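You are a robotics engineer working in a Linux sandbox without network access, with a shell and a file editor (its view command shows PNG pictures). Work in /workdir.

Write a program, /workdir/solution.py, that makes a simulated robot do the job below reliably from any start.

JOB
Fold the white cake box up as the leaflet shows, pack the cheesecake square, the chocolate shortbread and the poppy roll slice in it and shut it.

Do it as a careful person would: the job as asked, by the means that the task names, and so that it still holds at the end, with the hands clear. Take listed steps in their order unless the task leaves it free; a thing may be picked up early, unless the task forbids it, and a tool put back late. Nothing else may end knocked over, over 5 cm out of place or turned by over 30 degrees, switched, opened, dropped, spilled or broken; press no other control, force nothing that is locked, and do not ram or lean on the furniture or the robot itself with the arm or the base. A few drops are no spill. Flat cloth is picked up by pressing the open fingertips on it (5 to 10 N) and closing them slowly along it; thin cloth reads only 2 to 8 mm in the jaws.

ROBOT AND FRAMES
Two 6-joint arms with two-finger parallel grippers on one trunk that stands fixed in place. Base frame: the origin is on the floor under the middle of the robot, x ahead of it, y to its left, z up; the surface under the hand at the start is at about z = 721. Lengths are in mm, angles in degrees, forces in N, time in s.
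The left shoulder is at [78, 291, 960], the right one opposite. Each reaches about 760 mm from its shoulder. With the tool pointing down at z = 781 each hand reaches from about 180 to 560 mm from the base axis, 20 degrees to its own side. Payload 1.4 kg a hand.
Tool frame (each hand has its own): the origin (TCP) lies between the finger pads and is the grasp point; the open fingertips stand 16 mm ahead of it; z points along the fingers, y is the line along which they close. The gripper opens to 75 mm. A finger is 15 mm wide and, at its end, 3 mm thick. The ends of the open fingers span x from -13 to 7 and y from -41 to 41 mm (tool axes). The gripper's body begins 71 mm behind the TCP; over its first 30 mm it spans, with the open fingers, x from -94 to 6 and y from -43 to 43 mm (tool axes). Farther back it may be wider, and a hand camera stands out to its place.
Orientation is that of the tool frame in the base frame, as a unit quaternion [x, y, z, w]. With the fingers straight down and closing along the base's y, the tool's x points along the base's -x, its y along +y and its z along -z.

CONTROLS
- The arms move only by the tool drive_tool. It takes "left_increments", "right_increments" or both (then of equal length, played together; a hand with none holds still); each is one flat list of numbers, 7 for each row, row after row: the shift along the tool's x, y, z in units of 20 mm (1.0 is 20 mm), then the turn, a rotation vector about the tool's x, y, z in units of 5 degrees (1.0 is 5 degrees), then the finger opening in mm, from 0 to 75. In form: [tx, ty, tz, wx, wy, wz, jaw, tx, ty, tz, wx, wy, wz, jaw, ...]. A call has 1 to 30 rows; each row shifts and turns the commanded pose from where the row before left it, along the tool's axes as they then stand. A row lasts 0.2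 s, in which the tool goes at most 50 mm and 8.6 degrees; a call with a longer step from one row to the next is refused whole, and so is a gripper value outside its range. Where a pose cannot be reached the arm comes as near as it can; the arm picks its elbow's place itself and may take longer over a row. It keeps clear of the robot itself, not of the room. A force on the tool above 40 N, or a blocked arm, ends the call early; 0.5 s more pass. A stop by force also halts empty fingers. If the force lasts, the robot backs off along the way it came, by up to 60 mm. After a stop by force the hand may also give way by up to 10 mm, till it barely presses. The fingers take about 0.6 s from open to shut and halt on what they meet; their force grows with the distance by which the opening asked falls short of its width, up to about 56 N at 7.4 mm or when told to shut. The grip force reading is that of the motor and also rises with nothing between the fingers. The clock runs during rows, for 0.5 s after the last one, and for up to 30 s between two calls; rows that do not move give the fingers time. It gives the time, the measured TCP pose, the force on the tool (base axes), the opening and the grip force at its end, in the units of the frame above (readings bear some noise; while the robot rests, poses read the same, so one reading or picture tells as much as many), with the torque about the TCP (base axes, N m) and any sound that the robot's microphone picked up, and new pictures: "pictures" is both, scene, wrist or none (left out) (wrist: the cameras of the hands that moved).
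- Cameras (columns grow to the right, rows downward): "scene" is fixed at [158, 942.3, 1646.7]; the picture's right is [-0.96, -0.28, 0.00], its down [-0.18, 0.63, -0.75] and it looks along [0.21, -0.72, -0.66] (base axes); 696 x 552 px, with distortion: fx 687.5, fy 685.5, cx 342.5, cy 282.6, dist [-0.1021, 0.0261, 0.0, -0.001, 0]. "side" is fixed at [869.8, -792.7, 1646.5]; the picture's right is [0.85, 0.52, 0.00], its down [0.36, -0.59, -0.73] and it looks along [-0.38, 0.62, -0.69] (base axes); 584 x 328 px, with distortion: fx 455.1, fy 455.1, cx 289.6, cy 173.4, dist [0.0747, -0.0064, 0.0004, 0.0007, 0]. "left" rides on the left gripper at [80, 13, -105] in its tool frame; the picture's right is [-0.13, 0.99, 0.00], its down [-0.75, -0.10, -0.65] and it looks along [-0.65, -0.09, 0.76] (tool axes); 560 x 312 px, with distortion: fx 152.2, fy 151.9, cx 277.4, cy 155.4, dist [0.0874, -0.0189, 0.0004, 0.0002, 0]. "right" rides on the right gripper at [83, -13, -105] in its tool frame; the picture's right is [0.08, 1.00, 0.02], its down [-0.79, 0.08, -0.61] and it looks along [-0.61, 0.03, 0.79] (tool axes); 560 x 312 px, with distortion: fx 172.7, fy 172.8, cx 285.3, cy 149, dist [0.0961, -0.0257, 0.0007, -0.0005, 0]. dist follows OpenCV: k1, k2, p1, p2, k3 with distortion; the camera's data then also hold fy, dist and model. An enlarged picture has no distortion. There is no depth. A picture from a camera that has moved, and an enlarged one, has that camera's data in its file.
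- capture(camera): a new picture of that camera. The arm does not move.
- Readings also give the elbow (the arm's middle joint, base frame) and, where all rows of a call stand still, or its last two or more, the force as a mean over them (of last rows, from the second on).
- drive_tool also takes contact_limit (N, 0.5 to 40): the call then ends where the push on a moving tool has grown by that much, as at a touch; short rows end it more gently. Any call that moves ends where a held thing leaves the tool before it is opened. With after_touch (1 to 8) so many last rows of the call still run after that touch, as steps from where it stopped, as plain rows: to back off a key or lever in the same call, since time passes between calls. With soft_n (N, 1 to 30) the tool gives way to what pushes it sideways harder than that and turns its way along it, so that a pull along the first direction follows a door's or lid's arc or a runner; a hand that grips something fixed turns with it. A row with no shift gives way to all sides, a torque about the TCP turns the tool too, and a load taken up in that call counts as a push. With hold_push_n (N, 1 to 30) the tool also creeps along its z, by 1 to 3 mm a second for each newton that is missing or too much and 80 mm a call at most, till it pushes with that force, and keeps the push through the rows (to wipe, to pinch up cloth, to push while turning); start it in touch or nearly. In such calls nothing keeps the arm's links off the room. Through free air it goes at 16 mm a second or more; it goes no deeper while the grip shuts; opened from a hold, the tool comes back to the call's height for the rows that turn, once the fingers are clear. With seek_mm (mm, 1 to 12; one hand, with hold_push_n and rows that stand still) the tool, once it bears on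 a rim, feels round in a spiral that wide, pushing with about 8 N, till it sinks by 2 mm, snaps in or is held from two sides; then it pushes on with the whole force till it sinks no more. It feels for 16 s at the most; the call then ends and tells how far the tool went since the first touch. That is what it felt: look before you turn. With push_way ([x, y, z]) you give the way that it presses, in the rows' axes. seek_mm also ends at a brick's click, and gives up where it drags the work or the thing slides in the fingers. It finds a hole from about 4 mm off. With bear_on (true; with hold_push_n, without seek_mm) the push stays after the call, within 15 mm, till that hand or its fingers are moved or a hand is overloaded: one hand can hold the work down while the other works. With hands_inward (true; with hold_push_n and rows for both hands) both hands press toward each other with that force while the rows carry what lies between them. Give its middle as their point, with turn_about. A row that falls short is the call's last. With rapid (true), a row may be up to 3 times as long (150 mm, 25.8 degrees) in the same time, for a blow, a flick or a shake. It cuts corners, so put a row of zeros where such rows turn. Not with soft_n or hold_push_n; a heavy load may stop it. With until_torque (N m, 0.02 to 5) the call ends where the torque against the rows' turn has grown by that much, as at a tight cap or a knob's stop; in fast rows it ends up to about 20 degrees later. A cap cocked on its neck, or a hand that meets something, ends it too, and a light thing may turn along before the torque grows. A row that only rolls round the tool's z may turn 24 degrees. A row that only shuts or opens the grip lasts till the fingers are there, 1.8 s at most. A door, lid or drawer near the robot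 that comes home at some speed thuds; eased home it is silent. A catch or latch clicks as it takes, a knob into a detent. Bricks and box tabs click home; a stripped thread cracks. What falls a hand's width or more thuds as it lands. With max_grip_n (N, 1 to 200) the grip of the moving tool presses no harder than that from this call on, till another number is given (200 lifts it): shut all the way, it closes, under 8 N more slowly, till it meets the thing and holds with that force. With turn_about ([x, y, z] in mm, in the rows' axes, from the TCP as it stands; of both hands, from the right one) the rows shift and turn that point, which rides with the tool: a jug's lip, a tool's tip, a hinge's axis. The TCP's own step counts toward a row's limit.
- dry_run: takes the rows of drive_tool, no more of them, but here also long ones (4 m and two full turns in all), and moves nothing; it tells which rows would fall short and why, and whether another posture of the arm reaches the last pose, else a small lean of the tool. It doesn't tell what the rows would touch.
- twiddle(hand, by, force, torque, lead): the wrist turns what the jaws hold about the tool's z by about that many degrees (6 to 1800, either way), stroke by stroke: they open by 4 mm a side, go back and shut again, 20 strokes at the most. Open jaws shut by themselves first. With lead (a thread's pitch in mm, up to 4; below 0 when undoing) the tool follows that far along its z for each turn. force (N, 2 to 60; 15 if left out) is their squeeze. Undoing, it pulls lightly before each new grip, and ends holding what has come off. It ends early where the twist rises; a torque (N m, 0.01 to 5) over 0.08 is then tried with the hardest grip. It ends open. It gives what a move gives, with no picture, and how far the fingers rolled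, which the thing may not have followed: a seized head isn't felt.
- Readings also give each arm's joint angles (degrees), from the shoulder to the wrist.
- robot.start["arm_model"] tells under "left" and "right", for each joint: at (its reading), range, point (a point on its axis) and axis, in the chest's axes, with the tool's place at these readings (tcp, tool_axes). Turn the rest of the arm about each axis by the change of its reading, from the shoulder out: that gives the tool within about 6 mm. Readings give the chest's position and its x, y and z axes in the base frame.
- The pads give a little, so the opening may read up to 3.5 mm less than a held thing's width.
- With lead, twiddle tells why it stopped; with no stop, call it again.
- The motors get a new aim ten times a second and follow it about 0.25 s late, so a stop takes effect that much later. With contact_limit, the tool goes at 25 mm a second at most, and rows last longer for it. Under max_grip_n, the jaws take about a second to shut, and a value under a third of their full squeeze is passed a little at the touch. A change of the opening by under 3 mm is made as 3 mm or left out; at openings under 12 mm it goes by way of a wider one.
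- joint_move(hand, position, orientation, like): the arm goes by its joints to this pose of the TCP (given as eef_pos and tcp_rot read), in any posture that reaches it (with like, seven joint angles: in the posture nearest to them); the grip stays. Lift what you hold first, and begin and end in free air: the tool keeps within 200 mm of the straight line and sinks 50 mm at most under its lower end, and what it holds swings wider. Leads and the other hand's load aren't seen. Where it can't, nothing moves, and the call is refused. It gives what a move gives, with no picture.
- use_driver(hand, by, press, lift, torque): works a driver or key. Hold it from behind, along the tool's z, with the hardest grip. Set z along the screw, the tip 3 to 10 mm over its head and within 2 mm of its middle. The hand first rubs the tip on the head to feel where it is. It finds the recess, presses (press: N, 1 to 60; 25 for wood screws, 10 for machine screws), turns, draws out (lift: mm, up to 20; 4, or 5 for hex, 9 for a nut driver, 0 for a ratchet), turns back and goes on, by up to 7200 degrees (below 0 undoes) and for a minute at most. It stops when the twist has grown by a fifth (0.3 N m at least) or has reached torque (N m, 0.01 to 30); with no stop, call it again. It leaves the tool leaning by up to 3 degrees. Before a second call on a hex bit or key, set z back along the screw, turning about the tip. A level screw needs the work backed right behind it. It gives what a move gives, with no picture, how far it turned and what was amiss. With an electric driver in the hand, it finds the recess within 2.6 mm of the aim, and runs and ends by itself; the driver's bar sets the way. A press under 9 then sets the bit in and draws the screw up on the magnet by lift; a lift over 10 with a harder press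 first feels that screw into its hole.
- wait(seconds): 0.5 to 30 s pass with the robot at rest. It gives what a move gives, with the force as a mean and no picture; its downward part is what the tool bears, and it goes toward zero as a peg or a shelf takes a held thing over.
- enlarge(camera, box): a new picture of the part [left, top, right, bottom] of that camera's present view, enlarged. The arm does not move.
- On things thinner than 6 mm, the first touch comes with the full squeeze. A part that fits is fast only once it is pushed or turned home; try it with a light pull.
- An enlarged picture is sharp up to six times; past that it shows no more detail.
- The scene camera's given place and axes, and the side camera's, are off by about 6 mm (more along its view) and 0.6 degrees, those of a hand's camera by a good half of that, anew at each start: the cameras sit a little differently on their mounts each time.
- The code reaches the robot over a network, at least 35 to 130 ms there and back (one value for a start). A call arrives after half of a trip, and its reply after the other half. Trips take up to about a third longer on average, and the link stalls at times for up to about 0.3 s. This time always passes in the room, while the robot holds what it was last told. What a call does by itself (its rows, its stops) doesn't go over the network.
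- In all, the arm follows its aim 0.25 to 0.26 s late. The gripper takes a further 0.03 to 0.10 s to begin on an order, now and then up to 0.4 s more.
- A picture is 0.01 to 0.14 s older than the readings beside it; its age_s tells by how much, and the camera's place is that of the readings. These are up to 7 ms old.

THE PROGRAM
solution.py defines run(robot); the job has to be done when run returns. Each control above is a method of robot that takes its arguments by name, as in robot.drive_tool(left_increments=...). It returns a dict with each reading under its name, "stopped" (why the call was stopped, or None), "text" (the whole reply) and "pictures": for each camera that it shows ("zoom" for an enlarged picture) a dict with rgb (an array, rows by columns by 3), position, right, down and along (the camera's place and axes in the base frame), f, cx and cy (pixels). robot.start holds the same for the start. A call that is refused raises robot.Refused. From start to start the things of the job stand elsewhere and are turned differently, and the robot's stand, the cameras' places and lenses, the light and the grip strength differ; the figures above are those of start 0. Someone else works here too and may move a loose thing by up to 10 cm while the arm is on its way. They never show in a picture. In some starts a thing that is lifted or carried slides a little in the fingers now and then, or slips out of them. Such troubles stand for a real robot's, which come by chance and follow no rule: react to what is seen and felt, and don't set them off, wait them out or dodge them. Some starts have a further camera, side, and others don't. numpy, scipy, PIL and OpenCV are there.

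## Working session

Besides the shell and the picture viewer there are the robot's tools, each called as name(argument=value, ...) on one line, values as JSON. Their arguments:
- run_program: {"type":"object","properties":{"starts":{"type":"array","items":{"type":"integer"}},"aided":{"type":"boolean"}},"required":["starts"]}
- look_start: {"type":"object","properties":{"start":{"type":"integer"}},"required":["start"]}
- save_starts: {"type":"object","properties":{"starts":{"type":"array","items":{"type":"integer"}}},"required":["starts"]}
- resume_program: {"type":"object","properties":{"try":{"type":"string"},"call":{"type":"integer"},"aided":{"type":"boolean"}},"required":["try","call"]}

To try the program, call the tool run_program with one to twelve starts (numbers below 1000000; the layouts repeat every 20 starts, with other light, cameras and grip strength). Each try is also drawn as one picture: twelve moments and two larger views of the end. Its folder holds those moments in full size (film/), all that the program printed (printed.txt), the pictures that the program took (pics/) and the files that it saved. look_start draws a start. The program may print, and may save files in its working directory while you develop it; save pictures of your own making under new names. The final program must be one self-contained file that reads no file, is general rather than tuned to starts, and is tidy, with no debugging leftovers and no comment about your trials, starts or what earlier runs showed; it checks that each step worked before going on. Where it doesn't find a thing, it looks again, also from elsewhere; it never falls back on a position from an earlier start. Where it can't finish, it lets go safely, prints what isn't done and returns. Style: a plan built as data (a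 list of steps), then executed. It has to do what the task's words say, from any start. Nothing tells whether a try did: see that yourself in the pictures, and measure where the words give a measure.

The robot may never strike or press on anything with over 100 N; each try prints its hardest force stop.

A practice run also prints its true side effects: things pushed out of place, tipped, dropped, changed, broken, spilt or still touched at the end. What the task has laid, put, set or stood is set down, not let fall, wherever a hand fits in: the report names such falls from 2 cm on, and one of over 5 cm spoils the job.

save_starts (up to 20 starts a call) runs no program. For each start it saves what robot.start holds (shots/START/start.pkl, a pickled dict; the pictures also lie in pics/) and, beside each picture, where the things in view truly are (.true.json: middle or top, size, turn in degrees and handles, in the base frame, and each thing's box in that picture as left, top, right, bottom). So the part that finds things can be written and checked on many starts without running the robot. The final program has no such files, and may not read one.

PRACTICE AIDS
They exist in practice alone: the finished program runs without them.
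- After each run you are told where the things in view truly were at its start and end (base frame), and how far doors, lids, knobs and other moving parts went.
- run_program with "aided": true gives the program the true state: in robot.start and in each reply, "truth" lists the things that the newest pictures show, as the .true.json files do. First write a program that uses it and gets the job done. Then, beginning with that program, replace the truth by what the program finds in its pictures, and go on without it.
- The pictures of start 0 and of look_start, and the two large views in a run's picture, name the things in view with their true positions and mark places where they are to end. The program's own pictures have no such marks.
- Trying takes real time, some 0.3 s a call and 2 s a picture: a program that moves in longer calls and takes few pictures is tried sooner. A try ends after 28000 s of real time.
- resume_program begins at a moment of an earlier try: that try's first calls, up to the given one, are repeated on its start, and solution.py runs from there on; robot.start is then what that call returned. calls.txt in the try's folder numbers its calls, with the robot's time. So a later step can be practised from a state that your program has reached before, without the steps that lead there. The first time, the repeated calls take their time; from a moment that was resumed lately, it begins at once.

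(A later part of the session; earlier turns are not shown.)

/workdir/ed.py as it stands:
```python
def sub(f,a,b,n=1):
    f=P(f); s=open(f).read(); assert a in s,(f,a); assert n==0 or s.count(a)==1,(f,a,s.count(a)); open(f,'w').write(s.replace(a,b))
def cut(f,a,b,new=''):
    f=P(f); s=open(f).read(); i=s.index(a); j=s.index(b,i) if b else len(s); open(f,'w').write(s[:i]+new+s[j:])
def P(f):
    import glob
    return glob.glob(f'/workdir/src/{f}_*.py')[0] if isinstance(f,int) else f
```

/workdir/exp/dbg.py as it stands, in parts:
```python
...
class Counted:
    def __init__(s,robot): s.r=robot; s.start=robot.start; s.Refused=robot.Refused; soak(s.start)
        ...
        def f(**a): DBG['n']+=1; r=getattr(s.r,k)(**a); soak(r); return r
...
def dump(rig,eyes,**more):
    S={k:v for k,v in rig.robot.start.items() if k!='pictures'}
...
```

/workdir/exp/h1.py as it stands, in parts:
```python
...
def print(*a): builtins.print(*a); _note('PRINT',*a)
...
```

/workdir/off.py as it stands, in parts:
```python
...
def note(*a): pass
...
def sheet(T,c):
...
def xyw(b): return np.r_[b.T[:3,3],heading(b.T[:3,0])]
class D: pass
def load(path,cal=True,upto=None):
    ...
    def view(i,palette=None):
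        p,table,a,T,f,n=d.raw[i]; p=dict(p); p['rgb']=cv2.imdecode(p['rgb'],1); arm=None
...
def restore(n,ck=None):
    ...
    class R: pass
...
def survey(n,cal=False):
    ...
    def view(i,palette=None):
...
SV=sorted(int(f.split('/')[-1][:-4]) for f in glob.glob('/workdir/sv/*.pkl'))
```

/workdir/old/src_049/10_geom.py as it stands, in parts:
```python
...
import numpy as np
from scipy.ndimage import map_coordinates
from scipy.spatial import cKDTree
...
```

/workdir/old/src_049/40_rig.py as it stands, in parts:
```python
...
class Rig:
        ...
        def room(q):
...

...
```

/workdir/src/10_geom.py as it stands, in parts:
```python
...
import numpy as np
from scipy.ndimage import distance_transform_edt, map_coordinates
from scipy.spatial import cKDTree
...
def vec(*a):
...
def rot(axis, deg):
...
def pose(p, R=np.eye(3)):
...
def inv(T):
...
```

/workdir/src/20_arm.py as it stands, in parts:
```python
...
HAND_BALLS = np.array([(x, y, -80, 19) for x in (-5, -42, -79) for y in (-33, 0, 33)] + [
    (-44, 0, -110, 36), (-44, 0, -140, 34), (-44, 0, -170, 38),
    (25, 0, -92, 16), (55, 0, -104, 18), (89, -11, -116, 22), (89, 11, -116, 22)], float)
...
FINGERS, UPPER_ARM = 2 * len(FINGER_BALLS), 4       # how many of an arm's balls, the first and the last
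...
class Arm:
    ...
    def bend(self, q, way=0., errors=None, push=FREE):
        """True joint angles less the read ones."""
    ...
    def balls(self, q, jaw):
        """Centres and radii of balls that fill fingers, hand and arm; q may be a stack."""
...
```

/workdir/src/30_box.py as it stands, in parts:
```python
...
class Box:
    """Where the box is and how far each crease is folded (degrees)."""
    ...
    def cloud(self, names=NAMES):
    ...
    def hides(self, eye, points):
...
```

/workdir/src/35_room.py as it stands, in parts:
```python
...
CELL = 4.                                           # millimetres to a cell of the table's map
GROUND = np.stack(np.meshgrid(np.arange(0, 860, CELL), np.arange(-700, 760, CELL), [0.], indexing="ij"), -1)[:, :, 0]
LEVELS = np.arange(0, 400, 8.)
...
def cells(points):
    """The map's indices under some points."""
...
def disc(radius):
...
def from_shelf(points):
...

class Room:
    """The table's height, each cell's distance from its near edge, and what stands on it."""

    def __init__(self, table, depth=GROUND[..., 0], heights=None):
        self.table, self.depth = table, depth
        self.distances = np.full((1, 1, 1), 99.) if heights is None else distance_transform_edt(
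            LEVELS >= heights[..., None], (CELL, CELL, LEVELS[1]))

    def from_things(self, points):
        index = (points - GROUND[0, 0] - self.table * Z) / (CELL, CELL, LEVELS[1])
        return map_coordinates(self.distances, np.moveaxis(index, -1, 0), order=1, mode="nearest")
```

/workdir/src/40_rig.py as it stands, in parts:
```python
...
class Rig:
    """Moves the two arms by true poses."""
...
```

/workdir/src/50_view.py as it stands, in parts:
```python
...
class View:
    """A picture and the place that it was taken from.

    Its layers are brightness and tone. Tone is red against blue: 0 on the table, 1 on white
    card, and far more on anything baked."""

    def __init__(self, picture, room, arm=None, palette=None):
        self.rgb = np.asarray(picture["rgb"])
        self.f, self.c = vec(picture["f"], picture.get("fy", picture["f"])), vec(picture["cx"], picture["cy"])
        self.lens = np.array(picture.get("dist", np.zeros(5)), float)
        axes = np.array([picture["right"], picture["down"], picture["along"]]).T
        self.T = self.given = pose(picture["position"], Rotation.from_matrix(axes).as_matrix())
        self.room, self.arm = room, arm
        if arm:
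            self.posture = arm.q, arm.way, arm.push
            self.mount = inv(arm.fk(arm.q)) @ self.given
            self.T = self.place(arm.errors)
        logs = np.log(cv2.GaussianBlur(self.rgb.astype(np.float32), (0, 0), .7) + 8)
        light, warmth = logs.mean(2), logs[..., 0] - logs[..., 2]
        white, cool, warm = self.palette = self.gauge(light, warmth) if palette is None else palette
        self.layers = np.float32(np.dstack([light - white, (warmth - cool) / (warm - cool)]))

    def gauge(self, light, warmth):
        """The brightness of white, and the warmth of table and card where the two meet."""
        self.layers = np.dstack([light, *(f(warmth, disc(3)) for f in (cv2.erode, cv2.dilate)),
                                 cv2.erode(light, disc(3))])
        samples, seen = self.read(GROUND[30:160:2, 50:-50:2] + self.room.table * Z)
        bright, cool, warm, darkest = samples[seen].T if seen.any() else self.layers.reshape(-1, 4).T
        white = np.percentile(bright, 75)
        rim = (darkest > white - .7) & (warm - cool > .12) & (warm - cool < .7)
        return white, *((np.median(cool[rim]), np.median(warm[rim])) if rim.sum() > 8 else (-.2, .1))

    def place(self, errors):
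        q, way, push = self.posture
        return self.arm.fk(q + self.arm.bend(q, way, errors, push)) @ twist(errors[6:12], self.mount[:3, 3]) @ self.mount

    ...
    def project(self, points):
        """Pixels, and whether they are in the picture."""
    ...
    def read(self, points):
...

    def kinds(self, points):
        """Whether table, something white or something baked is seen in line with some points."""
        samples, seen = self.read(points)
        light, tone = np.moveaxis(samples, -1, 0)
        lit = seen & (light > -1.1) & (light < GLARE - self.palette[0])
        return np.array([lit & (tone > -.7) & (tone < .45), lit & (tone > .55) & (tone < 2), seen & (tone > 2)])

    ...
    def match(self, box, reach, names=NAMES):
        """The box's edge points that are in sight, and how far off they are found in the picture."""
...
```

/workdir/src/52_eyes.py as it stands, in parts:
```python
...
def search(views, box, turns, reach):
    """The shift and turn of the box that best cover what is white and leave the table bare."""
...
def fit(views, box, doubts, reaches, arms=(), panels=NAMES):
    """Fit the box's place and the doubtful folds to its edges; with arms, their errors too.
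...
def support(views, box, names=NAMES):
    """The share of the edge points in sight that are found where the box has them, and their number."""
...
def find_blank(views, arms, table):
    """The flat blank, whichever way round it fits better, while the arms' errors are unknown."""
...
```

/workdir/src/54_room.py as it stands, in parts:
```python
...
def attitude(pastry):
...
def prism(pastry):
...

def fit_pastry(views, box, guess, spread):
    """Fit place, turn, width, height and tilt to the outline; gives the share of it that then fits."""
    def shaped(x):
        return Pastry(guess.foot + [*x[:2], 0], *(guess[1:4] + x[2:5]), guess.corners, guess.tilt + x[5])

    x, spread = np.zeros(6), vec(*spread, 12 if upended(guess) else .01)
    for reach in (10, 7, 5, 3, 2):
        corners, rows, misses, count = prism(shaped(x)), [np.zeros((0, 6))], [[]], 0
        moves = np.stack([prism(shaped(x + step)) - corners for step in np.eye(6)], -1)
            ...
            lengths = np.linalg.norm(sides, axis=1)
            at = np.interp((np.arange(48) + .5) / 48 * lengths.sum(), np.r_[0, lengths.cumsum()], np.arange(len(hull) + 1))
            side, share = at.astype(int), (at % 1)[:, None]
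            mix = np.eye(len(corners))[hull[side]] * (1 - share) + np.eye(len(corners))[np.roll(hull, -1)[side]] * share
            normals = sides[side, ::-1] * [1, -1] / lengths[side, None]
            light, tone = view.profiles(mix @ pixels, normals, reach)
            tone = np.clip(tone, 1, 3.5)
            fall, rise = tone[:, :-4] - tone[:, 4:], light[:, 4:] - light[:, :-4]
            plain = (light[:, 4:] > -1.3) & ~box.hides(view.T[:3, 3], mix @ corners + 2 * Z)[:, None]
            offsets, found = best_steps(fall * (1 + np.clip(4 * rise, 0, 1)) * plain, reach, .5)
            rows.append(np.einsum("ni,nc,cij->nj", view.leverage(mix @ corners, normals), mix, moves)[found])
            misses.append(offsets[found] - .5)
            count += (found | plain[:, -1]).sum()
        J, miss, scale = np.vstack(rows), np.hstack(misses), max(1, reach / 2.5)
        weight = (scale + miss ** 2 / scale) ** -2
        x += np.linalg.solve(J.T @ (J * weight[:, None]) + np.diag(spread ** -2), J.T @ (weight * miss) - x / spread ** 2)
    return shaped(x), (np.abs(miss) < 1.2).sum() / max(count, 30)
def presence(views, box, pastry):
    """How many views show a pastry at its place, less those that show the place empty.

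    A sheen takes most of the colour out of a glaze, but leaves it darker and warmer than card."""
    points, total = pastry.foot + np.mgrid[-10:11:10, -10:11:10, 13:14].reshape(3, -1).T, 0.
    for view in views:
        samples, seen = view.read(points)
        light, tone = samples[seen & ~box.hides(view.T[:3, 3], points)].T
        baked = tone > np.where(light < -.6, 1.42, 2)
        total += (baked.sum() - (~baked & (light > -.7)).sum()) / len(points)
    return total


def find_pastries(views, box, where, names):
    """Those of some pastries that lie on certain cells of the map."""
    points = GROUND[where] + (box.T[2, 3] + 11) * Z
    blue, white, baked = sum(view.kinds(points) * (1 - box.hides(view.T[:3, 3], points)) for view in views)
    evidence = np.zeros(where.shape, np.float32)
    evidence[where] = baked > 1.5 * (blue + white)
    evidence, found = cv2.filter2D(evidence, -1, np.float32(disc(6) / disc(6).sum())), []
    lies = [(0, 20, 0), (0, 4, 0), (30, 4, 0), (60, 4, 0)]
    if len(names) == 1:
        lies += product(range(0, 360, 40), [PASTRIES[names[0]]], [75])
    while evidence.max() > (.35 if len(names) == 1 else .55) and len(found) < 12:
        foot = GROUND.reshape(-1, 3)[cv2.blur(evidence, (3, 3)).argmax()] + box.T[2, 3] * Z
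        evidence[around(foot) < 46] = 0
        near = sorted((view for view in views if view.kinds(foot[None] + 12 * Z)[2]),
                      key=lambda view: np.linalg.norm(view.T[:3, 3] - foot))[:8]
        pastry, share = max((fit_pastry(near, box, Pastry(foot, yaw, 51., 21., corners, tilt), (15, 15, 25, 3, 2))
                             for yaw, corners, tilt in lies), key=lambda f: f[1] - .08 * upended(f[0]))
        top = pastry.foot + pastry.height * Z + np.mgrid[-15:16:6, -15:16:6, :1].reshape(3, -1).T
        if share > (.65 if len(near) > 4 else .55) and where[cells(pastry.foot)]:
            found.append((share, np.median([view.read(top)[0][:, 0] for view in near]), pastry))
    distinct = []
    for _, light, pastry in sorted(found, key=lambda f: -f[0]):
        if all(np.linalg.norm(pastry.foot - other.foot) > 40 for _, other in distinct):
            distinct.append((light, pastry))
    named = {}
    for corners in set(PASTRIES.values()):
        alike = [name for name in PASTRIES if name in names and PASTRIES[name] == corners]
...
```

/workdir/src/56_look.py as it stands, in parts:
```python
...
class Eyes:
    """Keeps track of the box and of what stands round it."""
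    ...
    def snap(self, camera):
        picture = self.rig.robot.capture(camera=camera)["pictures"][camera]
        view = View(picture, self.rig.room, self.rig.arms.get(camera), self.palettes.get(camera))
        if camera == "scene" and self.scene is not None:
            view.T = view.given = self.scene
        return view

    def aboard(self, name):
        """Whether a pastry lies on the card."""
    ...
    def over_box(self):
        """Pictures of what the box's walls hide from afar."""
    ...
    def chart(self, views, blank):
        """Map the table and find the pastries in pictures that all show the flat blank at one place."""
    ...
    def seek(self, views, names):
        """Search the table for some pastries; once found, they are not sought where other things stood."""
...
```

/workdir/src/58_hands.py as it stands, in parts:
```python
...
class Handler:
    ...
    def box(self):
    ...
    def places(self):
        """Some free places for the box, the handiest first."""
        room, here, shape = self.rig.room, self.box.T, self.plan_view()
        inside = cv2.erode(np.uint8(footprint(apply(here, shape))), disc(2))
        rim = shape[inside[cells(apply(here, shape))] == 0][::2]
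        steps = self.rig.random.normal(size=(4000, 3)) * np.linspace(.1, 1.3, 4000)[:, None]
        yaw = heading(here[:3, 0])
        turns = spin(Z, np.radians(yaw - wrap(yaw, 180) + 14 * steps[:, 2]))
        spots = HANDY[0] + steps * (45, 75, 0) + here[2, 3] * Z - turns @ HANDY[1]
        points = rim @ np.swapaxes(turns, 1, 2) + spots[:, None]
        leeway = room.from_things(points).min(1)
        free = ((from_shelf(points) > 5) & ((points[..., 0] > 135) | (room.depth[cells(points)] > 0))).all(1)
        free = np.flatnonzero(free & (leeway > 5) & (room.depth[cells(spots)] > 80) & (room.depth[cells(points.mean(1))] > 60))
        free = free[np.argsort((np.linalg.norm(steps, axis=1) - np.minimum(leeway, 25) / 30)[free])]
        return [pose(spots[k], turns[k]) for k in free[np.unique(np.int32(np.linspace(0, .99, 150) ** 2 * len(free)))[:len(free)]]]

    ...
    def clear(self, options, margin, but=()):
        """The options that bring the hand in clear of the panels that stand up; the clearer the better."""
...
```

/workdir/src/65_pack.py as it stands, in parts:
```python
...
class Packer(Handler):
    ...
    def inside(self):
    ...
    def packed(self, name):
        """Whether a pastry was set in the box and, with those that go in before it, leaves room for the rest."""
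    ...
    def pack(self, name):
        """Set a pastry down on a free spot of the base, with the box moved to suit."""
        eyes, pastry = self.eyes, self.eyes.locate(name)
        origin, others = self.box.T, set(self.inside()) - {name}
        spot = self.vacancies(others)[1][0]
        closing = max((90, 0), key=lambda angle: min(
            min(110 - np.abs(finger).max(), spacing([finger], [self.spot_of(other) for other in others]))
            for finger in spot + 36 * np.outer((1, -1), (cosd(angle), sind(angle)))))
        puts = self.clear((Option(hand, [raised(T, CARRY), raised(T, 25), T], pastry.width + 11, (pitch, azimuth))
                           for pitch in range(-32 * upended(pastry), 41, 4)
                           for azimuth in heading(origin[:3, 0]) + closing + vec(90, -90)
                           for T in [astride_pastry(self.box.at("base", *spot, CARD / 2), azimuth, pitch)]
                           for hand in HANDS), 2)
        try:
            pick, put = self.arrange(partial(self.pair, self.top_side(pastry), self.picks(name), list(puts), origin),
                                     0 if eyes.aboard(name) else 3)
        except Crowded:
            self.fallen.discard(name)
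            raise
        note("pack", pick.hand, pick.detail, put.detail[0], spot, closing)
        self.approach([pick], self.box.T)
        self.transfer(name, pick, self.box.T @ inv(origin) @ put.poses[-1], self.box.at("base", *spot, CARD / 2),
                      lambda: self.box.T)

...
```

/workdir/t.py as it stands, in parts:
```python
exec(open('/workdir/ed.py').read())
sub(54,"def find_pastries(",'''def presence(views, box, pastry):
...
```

View /workdir/pics/m.png

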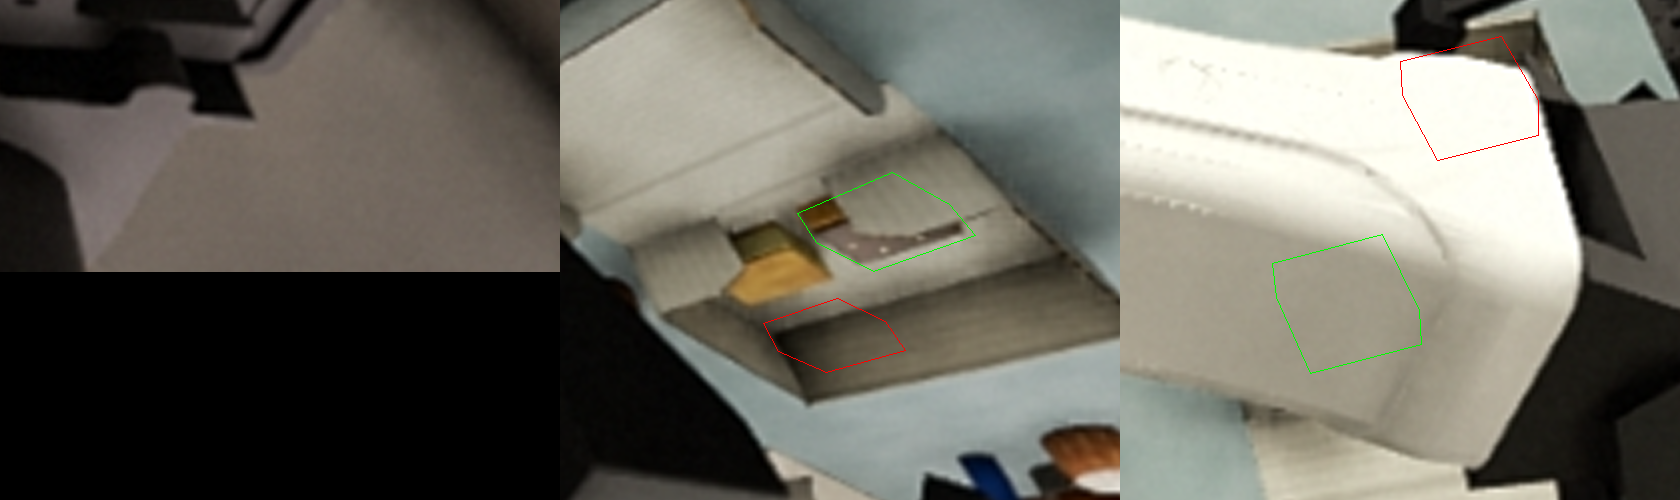

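```bash
cd /workdir; sed -n 10,22p src/20_arm.py; sed -n 144,174p src/20_arm.py; grep -n "def " src/30_box.py; sed -n '/def cloud/,$p' src/30_box.py; cat exp/h1.py | cut -c1-220
```

```text
FREE = np.zeros(6)                                  # no push

# Balls (x, y, z, radius) that fill the gripper with its camera, and one finger.
HAND_BALLS = np.array([(x, y, -80, 19) for x in (-5, -42, -79) for y in (-33, 0, 33)] + [
    (-44, 0, -110, 36), (-44, 0, -140, 34), (-44, 0, -170, 38),
    (25, 0, -92, 16), (55, 0, -104, 18), (89, -11, -116, 22), (89, 11, -116, 22)], float)
FINGER_BALLS = np.array([(0, 1, 9, 7), (-3, 2, -2, 9), (-18, 2, -8, 8), (-4, 4, -20, 10),
                         (-31, 4, -22, 10), (-45, 6, -36, 9), (-8, 8, -48, 14), (-36, 8, -50, 14),
                         (-59, 8, -48, 12), (-76, 8, -54, 11)], float)
FINGERS, UPPER_ARM = 2 * len(FINGER_BALLS), 4       # how many of an arm's balls, the first and the last

Way = namedtuple("Way", "pose jaw push", defaults=[FREE])

    def bend(self, q, way=0., errors=None, push=FREE):
        """True joint angles less the read ones."""
        errors = self.errors if errors is None else errors
        load = self.weight(q)
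        sag = np.r_[0, errors[12:16], 0] * load
        if push.any():
            torque = self.jacobian(q, TIP)[1].T @ push / 1000
            load, sag = load - torque, sag - vec(.04, .04, .04, .2, .2, .2) * torque
        return np.radians(errors[:6] + sag) + BACKLASH * np.clip(load / .05 - way, -1, 1)

    @property
    def pose(self):
        """Where the tool truly is."""
        return self.fk(self.q + self.bend(self.q, self.way, push=self.push))

    @property
    def goal(self):
        """Where the tool was last sent."""
        return self.fk(self.q_goal + self.bend(self.q_goal, push=self.push))

    def balls(self, q, jaw):
        """Centres and radii of balls that fill fingers, hand and arm; q may be a stack."""
        T, p, axes = self.links(q)
        centres, radii = hand_balls(T, jaw)
        shoulder, elbow, neck, wrist = (p[..., i:i + 1, :] for i in (1, 2, 3, 4))
        crook = elbow + .24 * np.cross(neck - elbow, axes[..., 2:3, :])
        s = np.linspace(0, 1, 6)[:, None]
        return (np.concatenate([centres, wrist + 48 * self.side * axes[..., 4:5, :],
                                crook + s * (neck - crook), elbow + s[:UPPER_ARM] * (shoulder - elbow)], -2),
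                np.r_[radii, 38, [40] * 6, [45] * UPPER_ARM])

10:def cut_blank():
12:    def both(*half):
25:        def mirrored(*points):
41:def fill(outline, step):
52:def panel_at(points):
58:def chart_blank():
65:def trace_edges(step=5.):
78:def family(name):
83:def width_of(name):
99:    def __init__(self, T, folds=None):
104:    def folded(self, folds):
107:    def legs(self, *stops):
117:    def moved(self, T):
120:    def frame(self, name):
127:    def at(self, name, x, y, z=0.):
130:    def cloud(self, names=NAMES):
133:    def sight(self, eye, points):
142:    def hides(self, eye, points):
    def cloud(self, names=NAMES):
        return np.vstack([apply(self.frame(name), SPECKS[name]) for name in names])

    def sight(self, eye, points):
        """How far each point lies behind each panel as seen from an eye; nan beside the panel."""
        frames = np.array([inv(self.frame(name)) for name in PANELS])
        a = (frames[:, :3, :3] @ eye + frames[:, :3, 3])[:, None]
        rays = (points - eye) @ np.swapaxes(frames[:, :3, :3], 1, 2)
        t = -a[..., 2] / (rays[..., 2] + 1e-9)
        hit = (t > 0) & (panel_at(a + t[..., None] * rays) == np.arange(len(frames))[:, None])
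        return np.where(hit, (1 - t) * np.linalg.norm(points - eye, axis=1), np.nan)

    def hides(self, eye, points):
        return (self.sight(eye, points) > 0).any(0)


FLAT = Box(np.eye(4))
LATCHED = dict.fromkeys([*family("front wall"), "far side", "far front ear", "near side", "near front ear"], 90)
import os,zlib,base64,builtins
_run,_co,_look,_survey,_note=run,carry_out,Eyes.look,Eyes.survey,note
DBG.update(stage=-1,cks={},G=np.eye(4),on=False)
def print(*a): builtins.print(*a); _note('PRINT',*a)
def note(*a):
    if a[0]=='share' and a[1]>45 or a[0]=='better' and not MOCK or a[0]=='found' and DBG['stage']==0: return
    if a[0]=='STEP':
        rig,eyes=DBG['rig'],DBG['eyes']
        if a[1]==CFG.get('stop') or DBG['n']>CFG.get('calls',1e9): raise SystemExit
        DBG['on']=any(k in a[1] for k in CFG.get('trace',[]))
        DBG['cks'][DBG['n']]=zlib.compress(pickle.dumps(dict(stage=DBG['stage'],n=DBG['n'],G=DBG['G'],arms={h:x.__dict__ for h,x in rig.arms.items()},
            table=rig.room.table,depth=np.float16(rig.room.depth),box=eyes.box and (eyes.box.T,eyes.box.folds),true=(TRUE['box'].T,TRUE['box'].folds),
            pastries={k:tuple(p) for k,p in eyes.pastries.items()},cams=(eyes.palettes,eyes.scene),heights=eyes.heights)))
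        a=('#%d'%DBG['n'],*a[1:],'cpu%d'%time.process_time())
    _note(*a)
def truth_box(): return TRUE['box'].moved(DBG['G']@pose(TRUE['box'].T[:3,3]*[1,1,0],TRUE['box'].T[:3,:3]))
def survey(s):
    _survey(s); t=TRUE['box'].T; DBG['G']=s.box.T@inv(pose(t[:3,3]*[1,1,0],t[:3,:3])); note('cal',xyw(s.box),list(s.pastries))
def look(s,expected=None,**k):
    if MOCK: s.believe(s.box.folded({n:a for n,a in (expected or {}).items() if s.box.folds[n]!=LATCHED.get(n)})); return []
    before=s.box; views=_look(s,expected,**k); DBG['looks'].append(([v.id for v in views],before.T,before.folds,expected,DBG['n']))
    o=''
    if s.rig.reply.get('truth'):
        t=truth_box(); o=tstr()
        if CFG.get('true'): s.believe(t)
        else:
            e=(xyw(s.box)-xyw(t))[[0,1,3]]; o+='|'+(str(e) if (abs(e)>[2,2,1.5]).any() else '')+' '.join('%s%+d'%(AB[n],s.box.folds[n]-t.folds[n]) for n in AB if abs(s.box.folds[n]-t.folds[n])>4)
    else: o=str(xyw(s.box)[[0,1,3]].round())+' '.join('%s=%d'%(AB[n],s.box.folds[n]) for n in AB if abs(s.box.folds[n]-before.folds[n])>2)
    if len(o)>1: note('  look#%d'%DBG['n'],o)
    return views
Eyes.survey,Eyes.look=survey,look
def carry_out(stage,rig,eyes):
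    DBG.update(rig=rig,eyes=eyes); DBG['stage']+=1
    if CK and DBG['stage']<CK['stage']: return
    if CK and DBG['stage']==CK['stage']:
        for h,x in rig.arms.items(): x.__dict__.update(CK['arms'][h])
        if MOCK:
            for h,x in rig.arms.items(): rig.robot.r.T[h]=x.command
        DBG.update(n=CK['n'],G=CK['G']); rig.room=Room(CK['table'],np.float32(CK['depth'])); eyes.heights=CK['heights']; TRUE['box']=Box(*CK['true'])
        eyes.believe(Box(*CK['box'])); eyes.pastries={k:Pastry(*p) for k,p in CK['pastries'].items()}; eyes.palettes,eyes.scene=CK.get('cams',({0:0},None)); eyes.furnish()
    return _co(stage,rig,eyes)
def run(robot):
    global CK
    if MOCK and len(MOCK)>1: CK=MOCK[1]
    if MOCK: Eyes.watch_box=lambda s: []; Eyes.sees=Eyes.makes_out=lambda s,name: True; Eyes.inspect=lambda s,hand,name: s.pastries[name]
    CK=CK and pickle.loads(zlib.decompress(base64.b64decode(CK) if isinstance(CK,str) else CK))
    robot=Counted(robot)
    if CK: robot.start=dict(robot.start,pictures={})
    try: _run(robot)
    except SystemExit: pass
    finally: _note('END',DBG['n'],tstr(True),'t%d cpu%d'%(DBG['rig'].reply['time'],time.process_time())); dump(DBG['rig'],DBG['eyes'],cks=DBG['cks'],G=DBG['G'])
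_fi=Folder.__init__
def _finit(s,*a):
    _fi(s,*a)
    if CK: s.creased={n for n,a in CK['box'][1].items() if a>80}
Folder.__init__=_finit
```

```bash
cd /workdir && grep -n "View" exp/dbg.py | cut -c1-250; cat > t23.py <<'E'
# replays whole surveys; usage: t23.py out [starts]
from off import *
def one(n):
    d=survey(n); arms=list(d.arms.values()); t0=time.process_time()
    class R: pass
    R.start=dict(d.start,pictures={}); rig=Rig(R); rig.arms=d.arms; eyes=Eyes(rig)
    ns=[r[5] for r in d.raw]; last=d.k+next((i for i,r in enumerate(d.raw[d.k:]) if not r[2]),len(d.raw)-d.k)
    S=[d.view(i) for i in range(d.k)]
    try:
        b=find_blank(S,arms,721.); sh=sorted(round(support([v],b)[0]*100) for v in S if len(v.match(b,2).points)>60)
        eyes.chart(S,b); e1=(xyw(b)-xyw(S[0].true)); p1=len(eyes.pastries)
        S+=[d.view(i) for i in range(d.k,min(last,d.k+20))]
        for v in S[d.k:]: v.room=rig.room
        for v in (v for v in S if not v.arm): v.given=eyes.box.T@inv(search([v],eyes.box,[0],60).T)@v.T
        eyes.chart(S,fit(S,eyes.box,{},(12,8,5,3,2,2),arms)[0])
        return n,dict(sh=sh,e=xyw(eyes.box)-xyw(S[0].true),p1=p1,P={k:tuple(p) for k,p in eyes.pastries.items()},H=np.float16(eyes.heights),depth=np.float16(rig.room.depth),s=support(S,eyes.box)[0],pres={k:presence(S,eyes.box,p) for k,p in eyes.pastries.items()},t=time.process_time()-t0)
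    except Failure as f: return n,dict(fail=str(f))
if __name__=='__main__':
    from multiprocessing import Pool
    cv2.setNumThreads(1)
    pickle.dump(dict(Pool(2).imap(one,[int(a) for a in sys.argv[2:]] or SV)),open(sys.argv[1],'wb'))
E
export OMP_NUM_THREADS=1 OPENBLAS_NUM_THREADS=1; time python3 t23.py /tmp/old.pkl
```

```text
46:_vi=View.__init__
51:View.__init__=_init
real	7m7.802s
user	13m41.840s
sys	0m20.690s
```

```bash
cd /workdir && sed -n 46,51p exp/dbg.py | cut -c1-250; cat > e.py <<'E'
exec(open('/workdir/ed.py').read())
sub(50,'''    def __init__(self, picture, room, arm=None, palette=None):''','''    def __init__(self, picture, room, arm=None, palette=None, links=np.zeros((0, 3))):''')
sub(50,'''    """A picture and the place that it was taken from.
''','''    """A picture, the place that it was taken from, and where the arms' links then were.
''')
sub(50,'''        self.room, self.arm = room, arm
''','''        self.room, self.arm, self.links = room, arm, links
''')
sub(50,'''        self.layers = np.float32(np.dstack([light - white, (warmth - cool) / (warm - cool)]))
''','''        tone = 1 + (warmth - warm) / np.where(warmth > warm, max(warm - cool, .2), warm - cool)
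        self.layers = np.float32(np.dstack([light - white, tone]))
''')
cut(50,'''        self.layers = np.dstack([light, *(f(warmth, disc(3))''','''    def place(self''','''        warmth = cv2.GaussianBlur(warmth, (0, 0), 1)
        self.layers = np.dstack([light, cv2.erode(warmth, disc(4)), cv2.dilate(warmth, disc(4)), cv2.erode(light, disc(4))])
        samples, seen = self.read(GROUND[30:160:2, 50:-50:2] + self.room.table * Z)
        bright, cool, warm, darkest = samples[seen].T if seen.any() else self.layers.reshape(-1, 4).T
        white = np.percentile(bright, 75)
        rim = (darkest > white - .35) & (warm - cool > .07) & (warm - cool < .7)
        if rim.sum() < 9:
            return white, -.2, .1
        rim &= cool < np.percentile(cool[rim], 20) + .05
        return white, np.median(cool[rim]), np.percentile(warm[rim], 60)

''')
sub(50,'''    def kinds(self, points):''','''    def hidden(self, box, points):
        """Whether the card or an arm is in the way to some points."""
        rays, links = points - self.T[:3, 3], self.links - self.T[:3, 3]
        lengths = np.linalg.norm(rays, axis=1)[:, None]
        ahead = rays @ links.T / lengths
        passing = (ahead > 0) & (ahead < lengths) & ((links ** 2).sum(1) - ahead ** 2 < 52 ** 2)
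        return passing.any(1) | box.hides(self.T[:3, 3], points)

    def kinds(self, points):''')
sub(54,'~box.hides(view.T[:3, 3], mix @ corners + 2 * Z)','~view.hidden(box, mix @ corners + 2 * Z)')
sub(54,'seen & ~box.hides(view.T[:3, 3], points)','seen & ~view.hidden(box, points)')
sub(54,'(1 - box.hides(view.T[:3, 3], points))','(1 - view.hidden(box, points))')
sub(54,'''        if share > (.65 if len(near) > 4 else .55) and where[cells(pastry.foot)]:''','''        if share > (.65 if len(near) > 4 else .55) and where[cells(pastry.foot)] and not cuts_card(pastry, box):''')
sub(54,'''def fit_pastry(''','''def cuts_card(pastry, box):
    """Whether the card would pass right through a pastry."""
    card = (box.cloud() - prism(pastry).mean(0)) @ attitude(pastry)
    return (np.abs(card) < (pastry.width / 2 - 11, pastry.width / 2 - 11, 5)).all(1).any()


def fit_pastry(''')
sub(56,'''        view = View(picture, self.rig.room, self.rig.arms.get(camera), self.palettes.get(camera))
''','''        links = np.vstack([arm.balls(arm.q + arm.bend(arm.q), 0)[0][FINGERS + len(HAND_BALLS):] for arm in self.rig.arms.values()])
        view = View(picture, self.rig.room, self.rig.arms.get(camera), self.palettes.get(camera), links)
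''')
sub(58,'''        points = rim @ np.swapaxes(turns, 1, 2) + spots[:, None]
        leeway = room.from_things(points).min(1)
        free = ((from_shelf(points) > 5) & ((points[..., 0] > 135) | (room.depth[cells(points)] > 0))).all(1)
        free = np.flatnonzero(free & (leeway > 5) & (room.depth[cells(spots)] > 80) & (room.depth[cells(points.mean(1))] > 60))
''','''
        def leeway_of(batch):
            points = rim @ np.swapaxes(turns[batch], 1, 2) + spots[batch, None]
            allowed = (from_shelf(points) > 5) & ((points[..., 0] > 135) | (room.depth[cells(points)] > 0))
            return room.from_things(points).min(1) * allowed.all(1) * (room.depth[cells(points.mean(1))] > 60)

        leeway = np.hstack([leeway_of(batch) for batch in np.split(np.arange(len(steps)), 20)])
        free = np.flatnonzero((leeway > 5) & (room.depth[cells(spots)] > 80))
''')
sub(35,'''        self.distances = np.full((1, 1, 1), 99.) if heights is None else distance_transform_edt(
            LEVELS >= heights[..., None], (CELL, CELL, LEVELS[1]))
''','''        self.distances = np.full((1, 1, 1), 99.) if heights is None else distance_field(heights)
''')
sub(35,'''class Room:''','''def distance_field(heights):
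    """For each cell and level, the distance from things of some heights."""
    level = np.array([cv2.distanceTransform(np.uint8(heights <= z), cv2.DIST_L2, cv2.DIST_MASK_PRECISE) for z in LEVELS])
    level = np.float32(CELL * np.minimum(level, 500)) ** 2
    return np.sqrt(np.dstack([(level[k::-1] + np.float32(LEVELS[:k + 1, None, None] ** 2)).min(0) for k in range(len(LEVELS))]))


class Room:''')
sub(10,'import distance_transform_edt, map_coordinates','import map_coordinates')
sub(65,'''        origin, others = self.box.T, set(self.inside()) - {name}
''','''        if self.packed(name):
            return
        origin, others = self.box.T, set(self.inside()) - {name}
''')
sub(65,'''            self.fallen.discard(name)
            raise
        note("pack"''','''            self.fallen.discard(name)
            if eyes.aboard(name) and not self.packed(name):
                eyes.seek(list(eyes.over_box()), [name])
            raise
        note("pack"''')
E
python3 e.py; grep -n "^SPECKS" src/30_box.py; python3 - <<'E'
from off import *
from scipy.ndimage import distance_transform_edt
rig,eyes=restore(2); h=np.float32(eyes.heights); t=time.time(); a=distance_field(h); t1=time.time(); b=distance_transform_edt(LEVELS>=h[...,None],(4,4,8)); print(t1-t,time.time()-t1,np.abs(a-b).max(),a.dtype)
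print(distance_field(0*h).min())
E
export OMP_NUM_THREADS=1 OPENBLAS_NUM_THREADS=1; time python3 t23.py /tmp/new.pkl
cat > t24.py <<'E'
import pickle,numpy as np
np.set_printoptions(precision=2,suppress=True,linewidth=200)
a,b=(pickle.load(open(f'/tmp/{k}.pkl','rb')) for k in('old','new'))
for k,r in(('old',a),('new',b)):
    ok=[x for x in r.values() if 'sh' in x]
    print(k,'fail',[n for n in r if 'fail' in r[n]],'short',[(n,len(x['P'])) for n,x in r.items() if 'P' in x and len(x['P'])<3],'first short',[n for n,x in r.items() if x.get('p1',3)<3])
    print(' 2nd share',np.percentile([x['sh'][1] for x in ok],(0,2,10,50)),'s',np.percentile([x['s'] for x in ok],(0,2,10,50)),'pres',np.percentile([p for x in ok for p in x['pres'].values()],(0,2,10,50)),'off',[n for n,x in r.items() if 'e' in x and np.abs(x['e']).max()>22])
for n in a:
    if 'P' in a[n] and 'P' in b[n]:
        dd=max([np.abs(a[n]['P'][k][0]-b[n]['P'][k][0]).max() for k in a[n]['P'] if k in b[n]['P']]); H=[np.float32(x[n]['H'])[40:160,75:300] for x in(a,b)]
        more,less=((H[1]>H[0]+15).sum(),(H[0]>H[1]+15).sum()); de=np.abs(np.float32(a[n]['depth'])-b[n]['depth'])[50,100:275].max()
        if dd>2 or max(more,less)>500 or de>10: print(n,round(dd,1),more,less,round(de),end=' | ')
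E
python3 t24.py
```

```text
_vi=View.__init__
def _init(s,picture,room,arm=None,palette=None):
    table=room.table; _vi(s,picture,room,arm,palette); s.id=len(DBG['views']); b=TRUE['box']
    p=dict(picture); p['rgb']=cv2.imencode('.png',np.asarray(p['rgb']))[1]
    DBG['views'].append((p,table,arm and (arm.name,arm.q,arm.way,arm.push),b.T,b.folds,DBG['n']))
View.__init__=_init
93:SPECKS = {name: fill(panel.outline, 12) for name, panel in PANELS.items()}
0.07263422012329102 0.4151139259338379 6.0710981074407755e-05 float32
2000.0
old fail [242] short [(166, 2)] first short [29, 33, 49, 69, 89, 93, 124, 169, 171, 189, 193, 197]
 2nd share [53.   54.06 71.3  89.5 ] s [0.79 0.82 0.86 0.94] pres [ 5.89 11.84 15.22 19.  ] off []
new fail [] short [(166, 2)] first short [29, 33, 37, 49, 69, 89, 93, 124, 169, 171, 189, 190, 193, 197, 229, 244, 250]
 2nd share [53. 54. 71. 90.] s [0.81 0.82 0.86 0.94] pres [ 7.78 10.76 15.22 19.11] off []
22 0.3 542 0 1 | 187 2.7 622 61 5 | 191 0.2 720 1 1 | 222 0.1 504 0 0 | 
real	6m37.393s
user	12m48.786s
sys	0m14.676s
```

```bash
cd /workdir && sed -i 's/^def _init(s,picture,room,arm=None,palette=None):/def _init(s,picture,room,arm=None,*more):/; s/_vi(s,picture,room,arm,palette)/_vi(s,picture,room,arm,*more)/' exp/dbg.py && cat > t25.py <<'E'
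import off
from off import *
fp=off.fit_pastry; L={}
def spy(views,box,g,sp):
    r=fp(views,box,g,sp); k=tuple(np.int32(g.foot[:2]).tolist()); L[k]=max(L.get(k,(0,0)),(int(r[1]*100),len(views))); return r
off.fit_pastry=spy
for n in (37,190,229,244,250,166,33):
    d=survey(n); arms=list(d.arms.values()); L.clear()
    class R: pass
    R.start=dict(d.start,pictures={}); rig=Rig(R); rig.arms=d.arms; eyes=Eyes(rig)
    S=[d.view(i) for i in range(d.k)]; b=find_blank(S,arms,721.); eyes.chart(S,b)
    print(n,L,{k[:4]:np.int32(p.foot[:2]).tolist() for k,p in eyes.pastries.items()})
E
python3 t25.py; head -8 runs/069_start166/log.txt | cut -c1-200
```

```text
37 {(620, -88): (93, 8), (576, 288): (98, 4), (596, 196): (99, 4)} {'chee': [588, 291], 'popp': [623, -87]}
190 {(444, -184): (95, 6), (556, 144): (92, 6), (512, -60): (98, 6)} {'popp': [445, -186]}
229 {(656, -332): (33, 2), (708, -324): (33, 2), (768, -364): (20, 2), (500, -48): (93, 7)} {}
244 {(528, -296): (90, 8), (580, 500): (74, 7), (628, 32): (99, 7)} {'popp': [528, -294]}
250 {(444, -184): (94, 6), (556, 144): (90, 6), (508, -56): (84, 6)} {'chee': [568, 144], 'popp': [445, -185]}
166 {(516, -12): (96, 5), (560, -100): (96, 6), (508, 188): (96, 6)} {'chee': [514, -10], 'choc': [508, 190], 'popp': [560, -99]}
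33 {(380, -224): (93, 8), (584, 164): (92, 7), (524, 0): (91, 7)} {'chee': [378, -222], 'popp': [590, 160]}
#0 find the blank cpu0
    #5 r[260 -339 912] e[0 1 1] w74.9 box[329,-12,727]y1t0  
    #6 l[292 72 937] e[2 2 1] w74.9  
    #8 l[262 338 912] e[2 -2 1] w74.9  
    #10 r[290 -68 937] e[0 2 1] w74.9  
    #12 r[259 -338 912] e[-2 2 1] w74.9  
    #14 l[-94 183 119] e[1 -1 -0] w74.9  
    #16 l[-65 20 104] e[2 1 -1] w74.9  
```

```bash
cd /workdir && cat > t25.py <<'E'
import off
from off import *
fp=off.fit_pastry; L={}
def spy(views,box,g,sp):
    r=fp(views,box,g,sp); k=tuple(np.int32(g.foot[:2]).tolist()); e=L.setdefault(k,[0,0,len(views)]); j=int(g.corners==20); e[j]=max(e[j],int(r[1]*100)); return r
off.fit_pastry=spy
def one(n):
    d=survey(n,True); arms=list(d.arms.values()); L.clear()
    class R: pass
    R.start=dict(d.start,pictures={}); rig=Rig(R); rig.arms=d.arms; eyes=Eyes(rig)
    last=d.k+next((i for i,r in enumerate(d.raw[d.k:]) if not r[2]),len(d.raw)-d.k)
    S=[d.view(i) for i in range(min(last,d.k+20))]; r=pickle.load(open('/tmp/new.pkl','rb'))[n]; x=xyw(S[0].true)+r['e']; b=Box(pose(x[:3],rot(Z,x[3])))
    for v in (v for v in S if not v.arm): v.given=b.T@inv(search([v],b,[0],60).T)@v.T
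    eyes.chart(S,fit(S,b,{},(8,5,3,2),arms)[0])
    return n,dict(L),len(eyes.pastries)
from multiprocessing import Pool
cv2.setNumThreads(1)
R=Pool(2).map(one,SV); pickle.dump(R,open('/tmp/r.pkl','wb'))
M=sorted((abs(e[0]-e[1]),n,k,e) for n,l,c in R for k,e in l.items() if max(e[:2])>65)
print(M[:14]); print(np.percentile([m[0] for m in M],(5,10,25,50))); print([(n,l) for n,l,c in R if c<3]); print([(n,[(k,e) for k,e in l.items() if 55<max(e[:2])<88]) for n,l,c in R if any(55<max(e[:2])<88 for e in l.values())])
E
export OMP_NUM_THREADS=1 OPENBLAS_NUM_THREADS=1; time python3 t25.py | cut -c1-2500
```

```text
multiprocessing.pool.RemoteTraceback: 
"""
Traceback (most recent call last):
  File "/workdir/t25.py", line 14, in one
    eyes.chart(S,fit(S,b,{},(8,5,3,2),arms)[0])
    ~~~~~~~~~~^^^^^^^^^^^^^^^^^^^^^^^^^^^^^^^^^
  File "<string>", line 1246, in chart
off.Failure: the flat blank is not seen lying still
"""

The above exception was the direct cause of the following exception:

Traceback (most recent call last):
  File "/workdir/t25.py", line 18, in <module>
    R=Pool(2).map(one,SV); pickle.dump(R,open('/tmp/r.pkl','wb'))
off.Failure: the flat blank is not seen lying still

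real	3m57.787s
user	6m45.220s
sys	0m9.372s
```

```bash
cd /workdir && cat > t25.py <<'E'
import off,t23
from off import *
fp=off.fit_pastry; L={}
def spy(views,box,g,sp):
    r=fp(views,box,g,sp); k=tuple(np.int32(g.foot[:2]).tolist()); e=L.setdefault(k,[0,0,len(views)]); j=int(g.corners==20); e[j]=max(e[j],int(r[1]*100)); return r
off.fit_pastry=spy
ch=Eyes.chart
def chart(s,*a): L.clear(); ch(s,*a)
Eyes.chart=chart
def one(n):
    r=t23.one(n)[1]; return n,dict(L),len(r.get('P',[]))
from multiprocessing import Pool
cv2.setNumThreads(1)
R=Pool(2).map(one,SV[::2]+[166]); pickle.dump(R,open('/tmp/r.pkl','wb'))
M=sorted((abs(e[0]-e[1]),n,k,e) for n,l,c in R for k,e in l.items() if max(e[:2])>65)
print(M[:10]); print(np.percentile([m[0] for m in M],(5,10,25,50))); print([(n,l) for n,l,c in R if c<3]); print([(n,[(k,e) for k,e in l.items() if 55<max(e[:2])<85]) for n,l,c in R if any(55<max(e[:2])<85 for e in l.values())])
E
export OMP_NUM_THREADS=1 OPENBLAS_NUM_THREADS=1; time python3 t25.py 2>&1 | tail -5 | cut -c1-2000
```

```text
[(4, 185, (112, 472), [84, 88, 5]), (12, 65, (112, 476), [73, 85, 3]), (12, 188, (568, -172), [80, 68, 8]), (13, 24, (688, 36), [98, 85, 8]), (13, 65, (680, -16), [63, 76, 8]), (15, 28, (648, 120), [95, 80, 8]), (15, 33, (380, -224), [94, 79, 8]), (16, 28, (564, -172), [92, 76, 8]), (16, 132, (576, 108), [90, 74, 8]), (17, 136, (504, 92), [86, 69, 8])]
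[16.6 21.  26.  31.5]
[(166, {(504, 192): [62, 43, 8], (516, -4): [84, 43, 8], (560, -92): [50, 95, 8]}), (166, {(504, 192): [62, 43, 8], (516, -4): [84, 43, 8], (560, -92): [50, 95, 8]})]
[(24, [((576, 508), [43, 68, 8])]), (30, [((444, -184), [51, 82, 8])]), (54, [((404, 540), [38, 67, 8])]), (58, [((520, 28), [82, 50, 8])]), (65, [((680, -16), [63, 76, 8])]), (74, [((404, 540), [46, 75, 8])]), (80, [((512, -112), [59, 84, 8])]), (149, [((452, 228), [47, 83, 8])]), (166, [((504, 192), [62, 43, 8]), ((516, -4), [84, 43, 8])]), (172, [((576, 104), [81, 58, 8])]), (188, [((632, -36), [55, 80, 8]), ((568, -172), [80, 68, 8])]), (197, [((580, 288), [83, 64, 8]), ((656, 224), [72, 51, 8])]), (231, [((532, -112), [41, 77, 8])]), (242, [((680, -244), [54, 58, 3]), ((496, 280), [77, 60, 4])]), (251, [((528, -112), [54, 83, 8])]), (166, [((504, 192), [62, 43, 8]), ((516, -4), [84, 43, 8])])]
real	3m22.966s
user	6m19.904s
sys	0m6.438s
```

```bash
cd /workdir && python3 - <<'E'
import pickle,numpy as np
b=pickle.load(open('/tmp/new.pkl','rb'))
for n in b:
    if n%20 in(5,) or n in(24,54,74,242): print(n,{k[:4]:np.int32(p[0][:2]).tolist() for k,p in b[n]['P'].items()})
R=pickle.load(open('/tmp/r.pkl','rb')); print([(n,l) for n,l,c in R if n in(65,185,242)])
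W=np.array([p[2:4] for x in b.values() for p in x['P'].values()]); print(np.percentile(W,(0,1,50,99,100),axis=0).round(1).T)
E
cat > t26.py <<'E'
from off import *
T=[]
for n,p in((65,(112,476)),(74,(404,540)),(24,(576,508))):
    d=survey(n,True); S=[d.view(i) for i in range(min(len(d.raw),d.k+20))]; p=vec(*p,S[0].true.T[2,3]+12)
    near=sorted((v for v in S if v.kinds(p[None])[2]),key=lambda v:np.linalg.norm(v.T[:3,3]-p))
    for v in (near*3)[:3]+[S[0]]:
        c=np.int32(v.project(p)[0]); c=np.clip(c,0,np.array(v.rgb.shape[1::-1])-1); I=np.pad(v.rgb,((60,60),(60,60),(0,0))); T.append(cv2.resize(I[c[1]+20:c[1]+100,c[0]+10:c[0]+110],None,fx=3,fy=3,interpolation=cv2.INTER_CUBIC))
sheet(T,4)
E
python3 t26.py
```

```text
24 {'chee': [643, 36], 'choc': [607, -226], 'popp': [530, -286]}
25 {'chee': [598, 84], 'choc': [498, 190], 'popp': [682, -16]}
45 {'chee': [597, 88], 'choc': [497, 195], 'popp': [683, -11]}
54 {'chee': [359, -318], 'choc': [451, -118], 'popp': [481, 98]}
65 {'chee': [598, 85], 'choc': [498, 193], 'popp': [683, -14]}
74 {'chee': [360, -318], 'choc': [451, -117], 'popp': [481, 98]}
85 {'chee': [597, 85], 'choc': [498, 193], 'popp': [682, -14]}
125 {'chee': [597, 86], 'choc': [496, 193], 'popp': [683, -13]}
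145 {'chee': [598, 83], 'choc': [498, 192], 'popp': [681, -16]}
165 {'chee': [598, 83], 'choc': [499, 191], 'popp': [682, -17]}
185 {'chee': [598, 83], 'choc': [498, 191], 'popp': [682, -17]}
225 {'chee': [597, 82], 'choc': [499, 191], 'popp': [683, -17]}
242 {'chee': [472, 245], 'choc': [456, 405], 'popp': [498, 65]}
[(65, {(592, 84): [97, 61, 8], (680, -16): [63, 76, 8], (500, 192): [92, 62, 8], (112, 476): [73, 85, 3]}), (185, {(588, 84): [97, 60, 8], (680, -16): [60, 90, 8], (496, 188): [94, 68, 8], (112, 472): [84, 88, 5], (0, 216): [20, 10, 1], (44, 180): [10, 3, 1], (72, 136): [13, 10, 1], (640, 88): [47, 39, 8]}), (242, {(452, 396): [98, 72, 8], (468, 236): [97, 62, 7], (496, 68): [77, 98, 7], (680, -244): [54, 58, 3], (640, -208): [46, 6, 3], (848, -268): [15, 20, 5], (496, 280): [77, 60, 4]})]
[[44.9 45.1 50.2 55.3 55.7]
 [13.5 14.2 17.6 24.9 25.9]]
```

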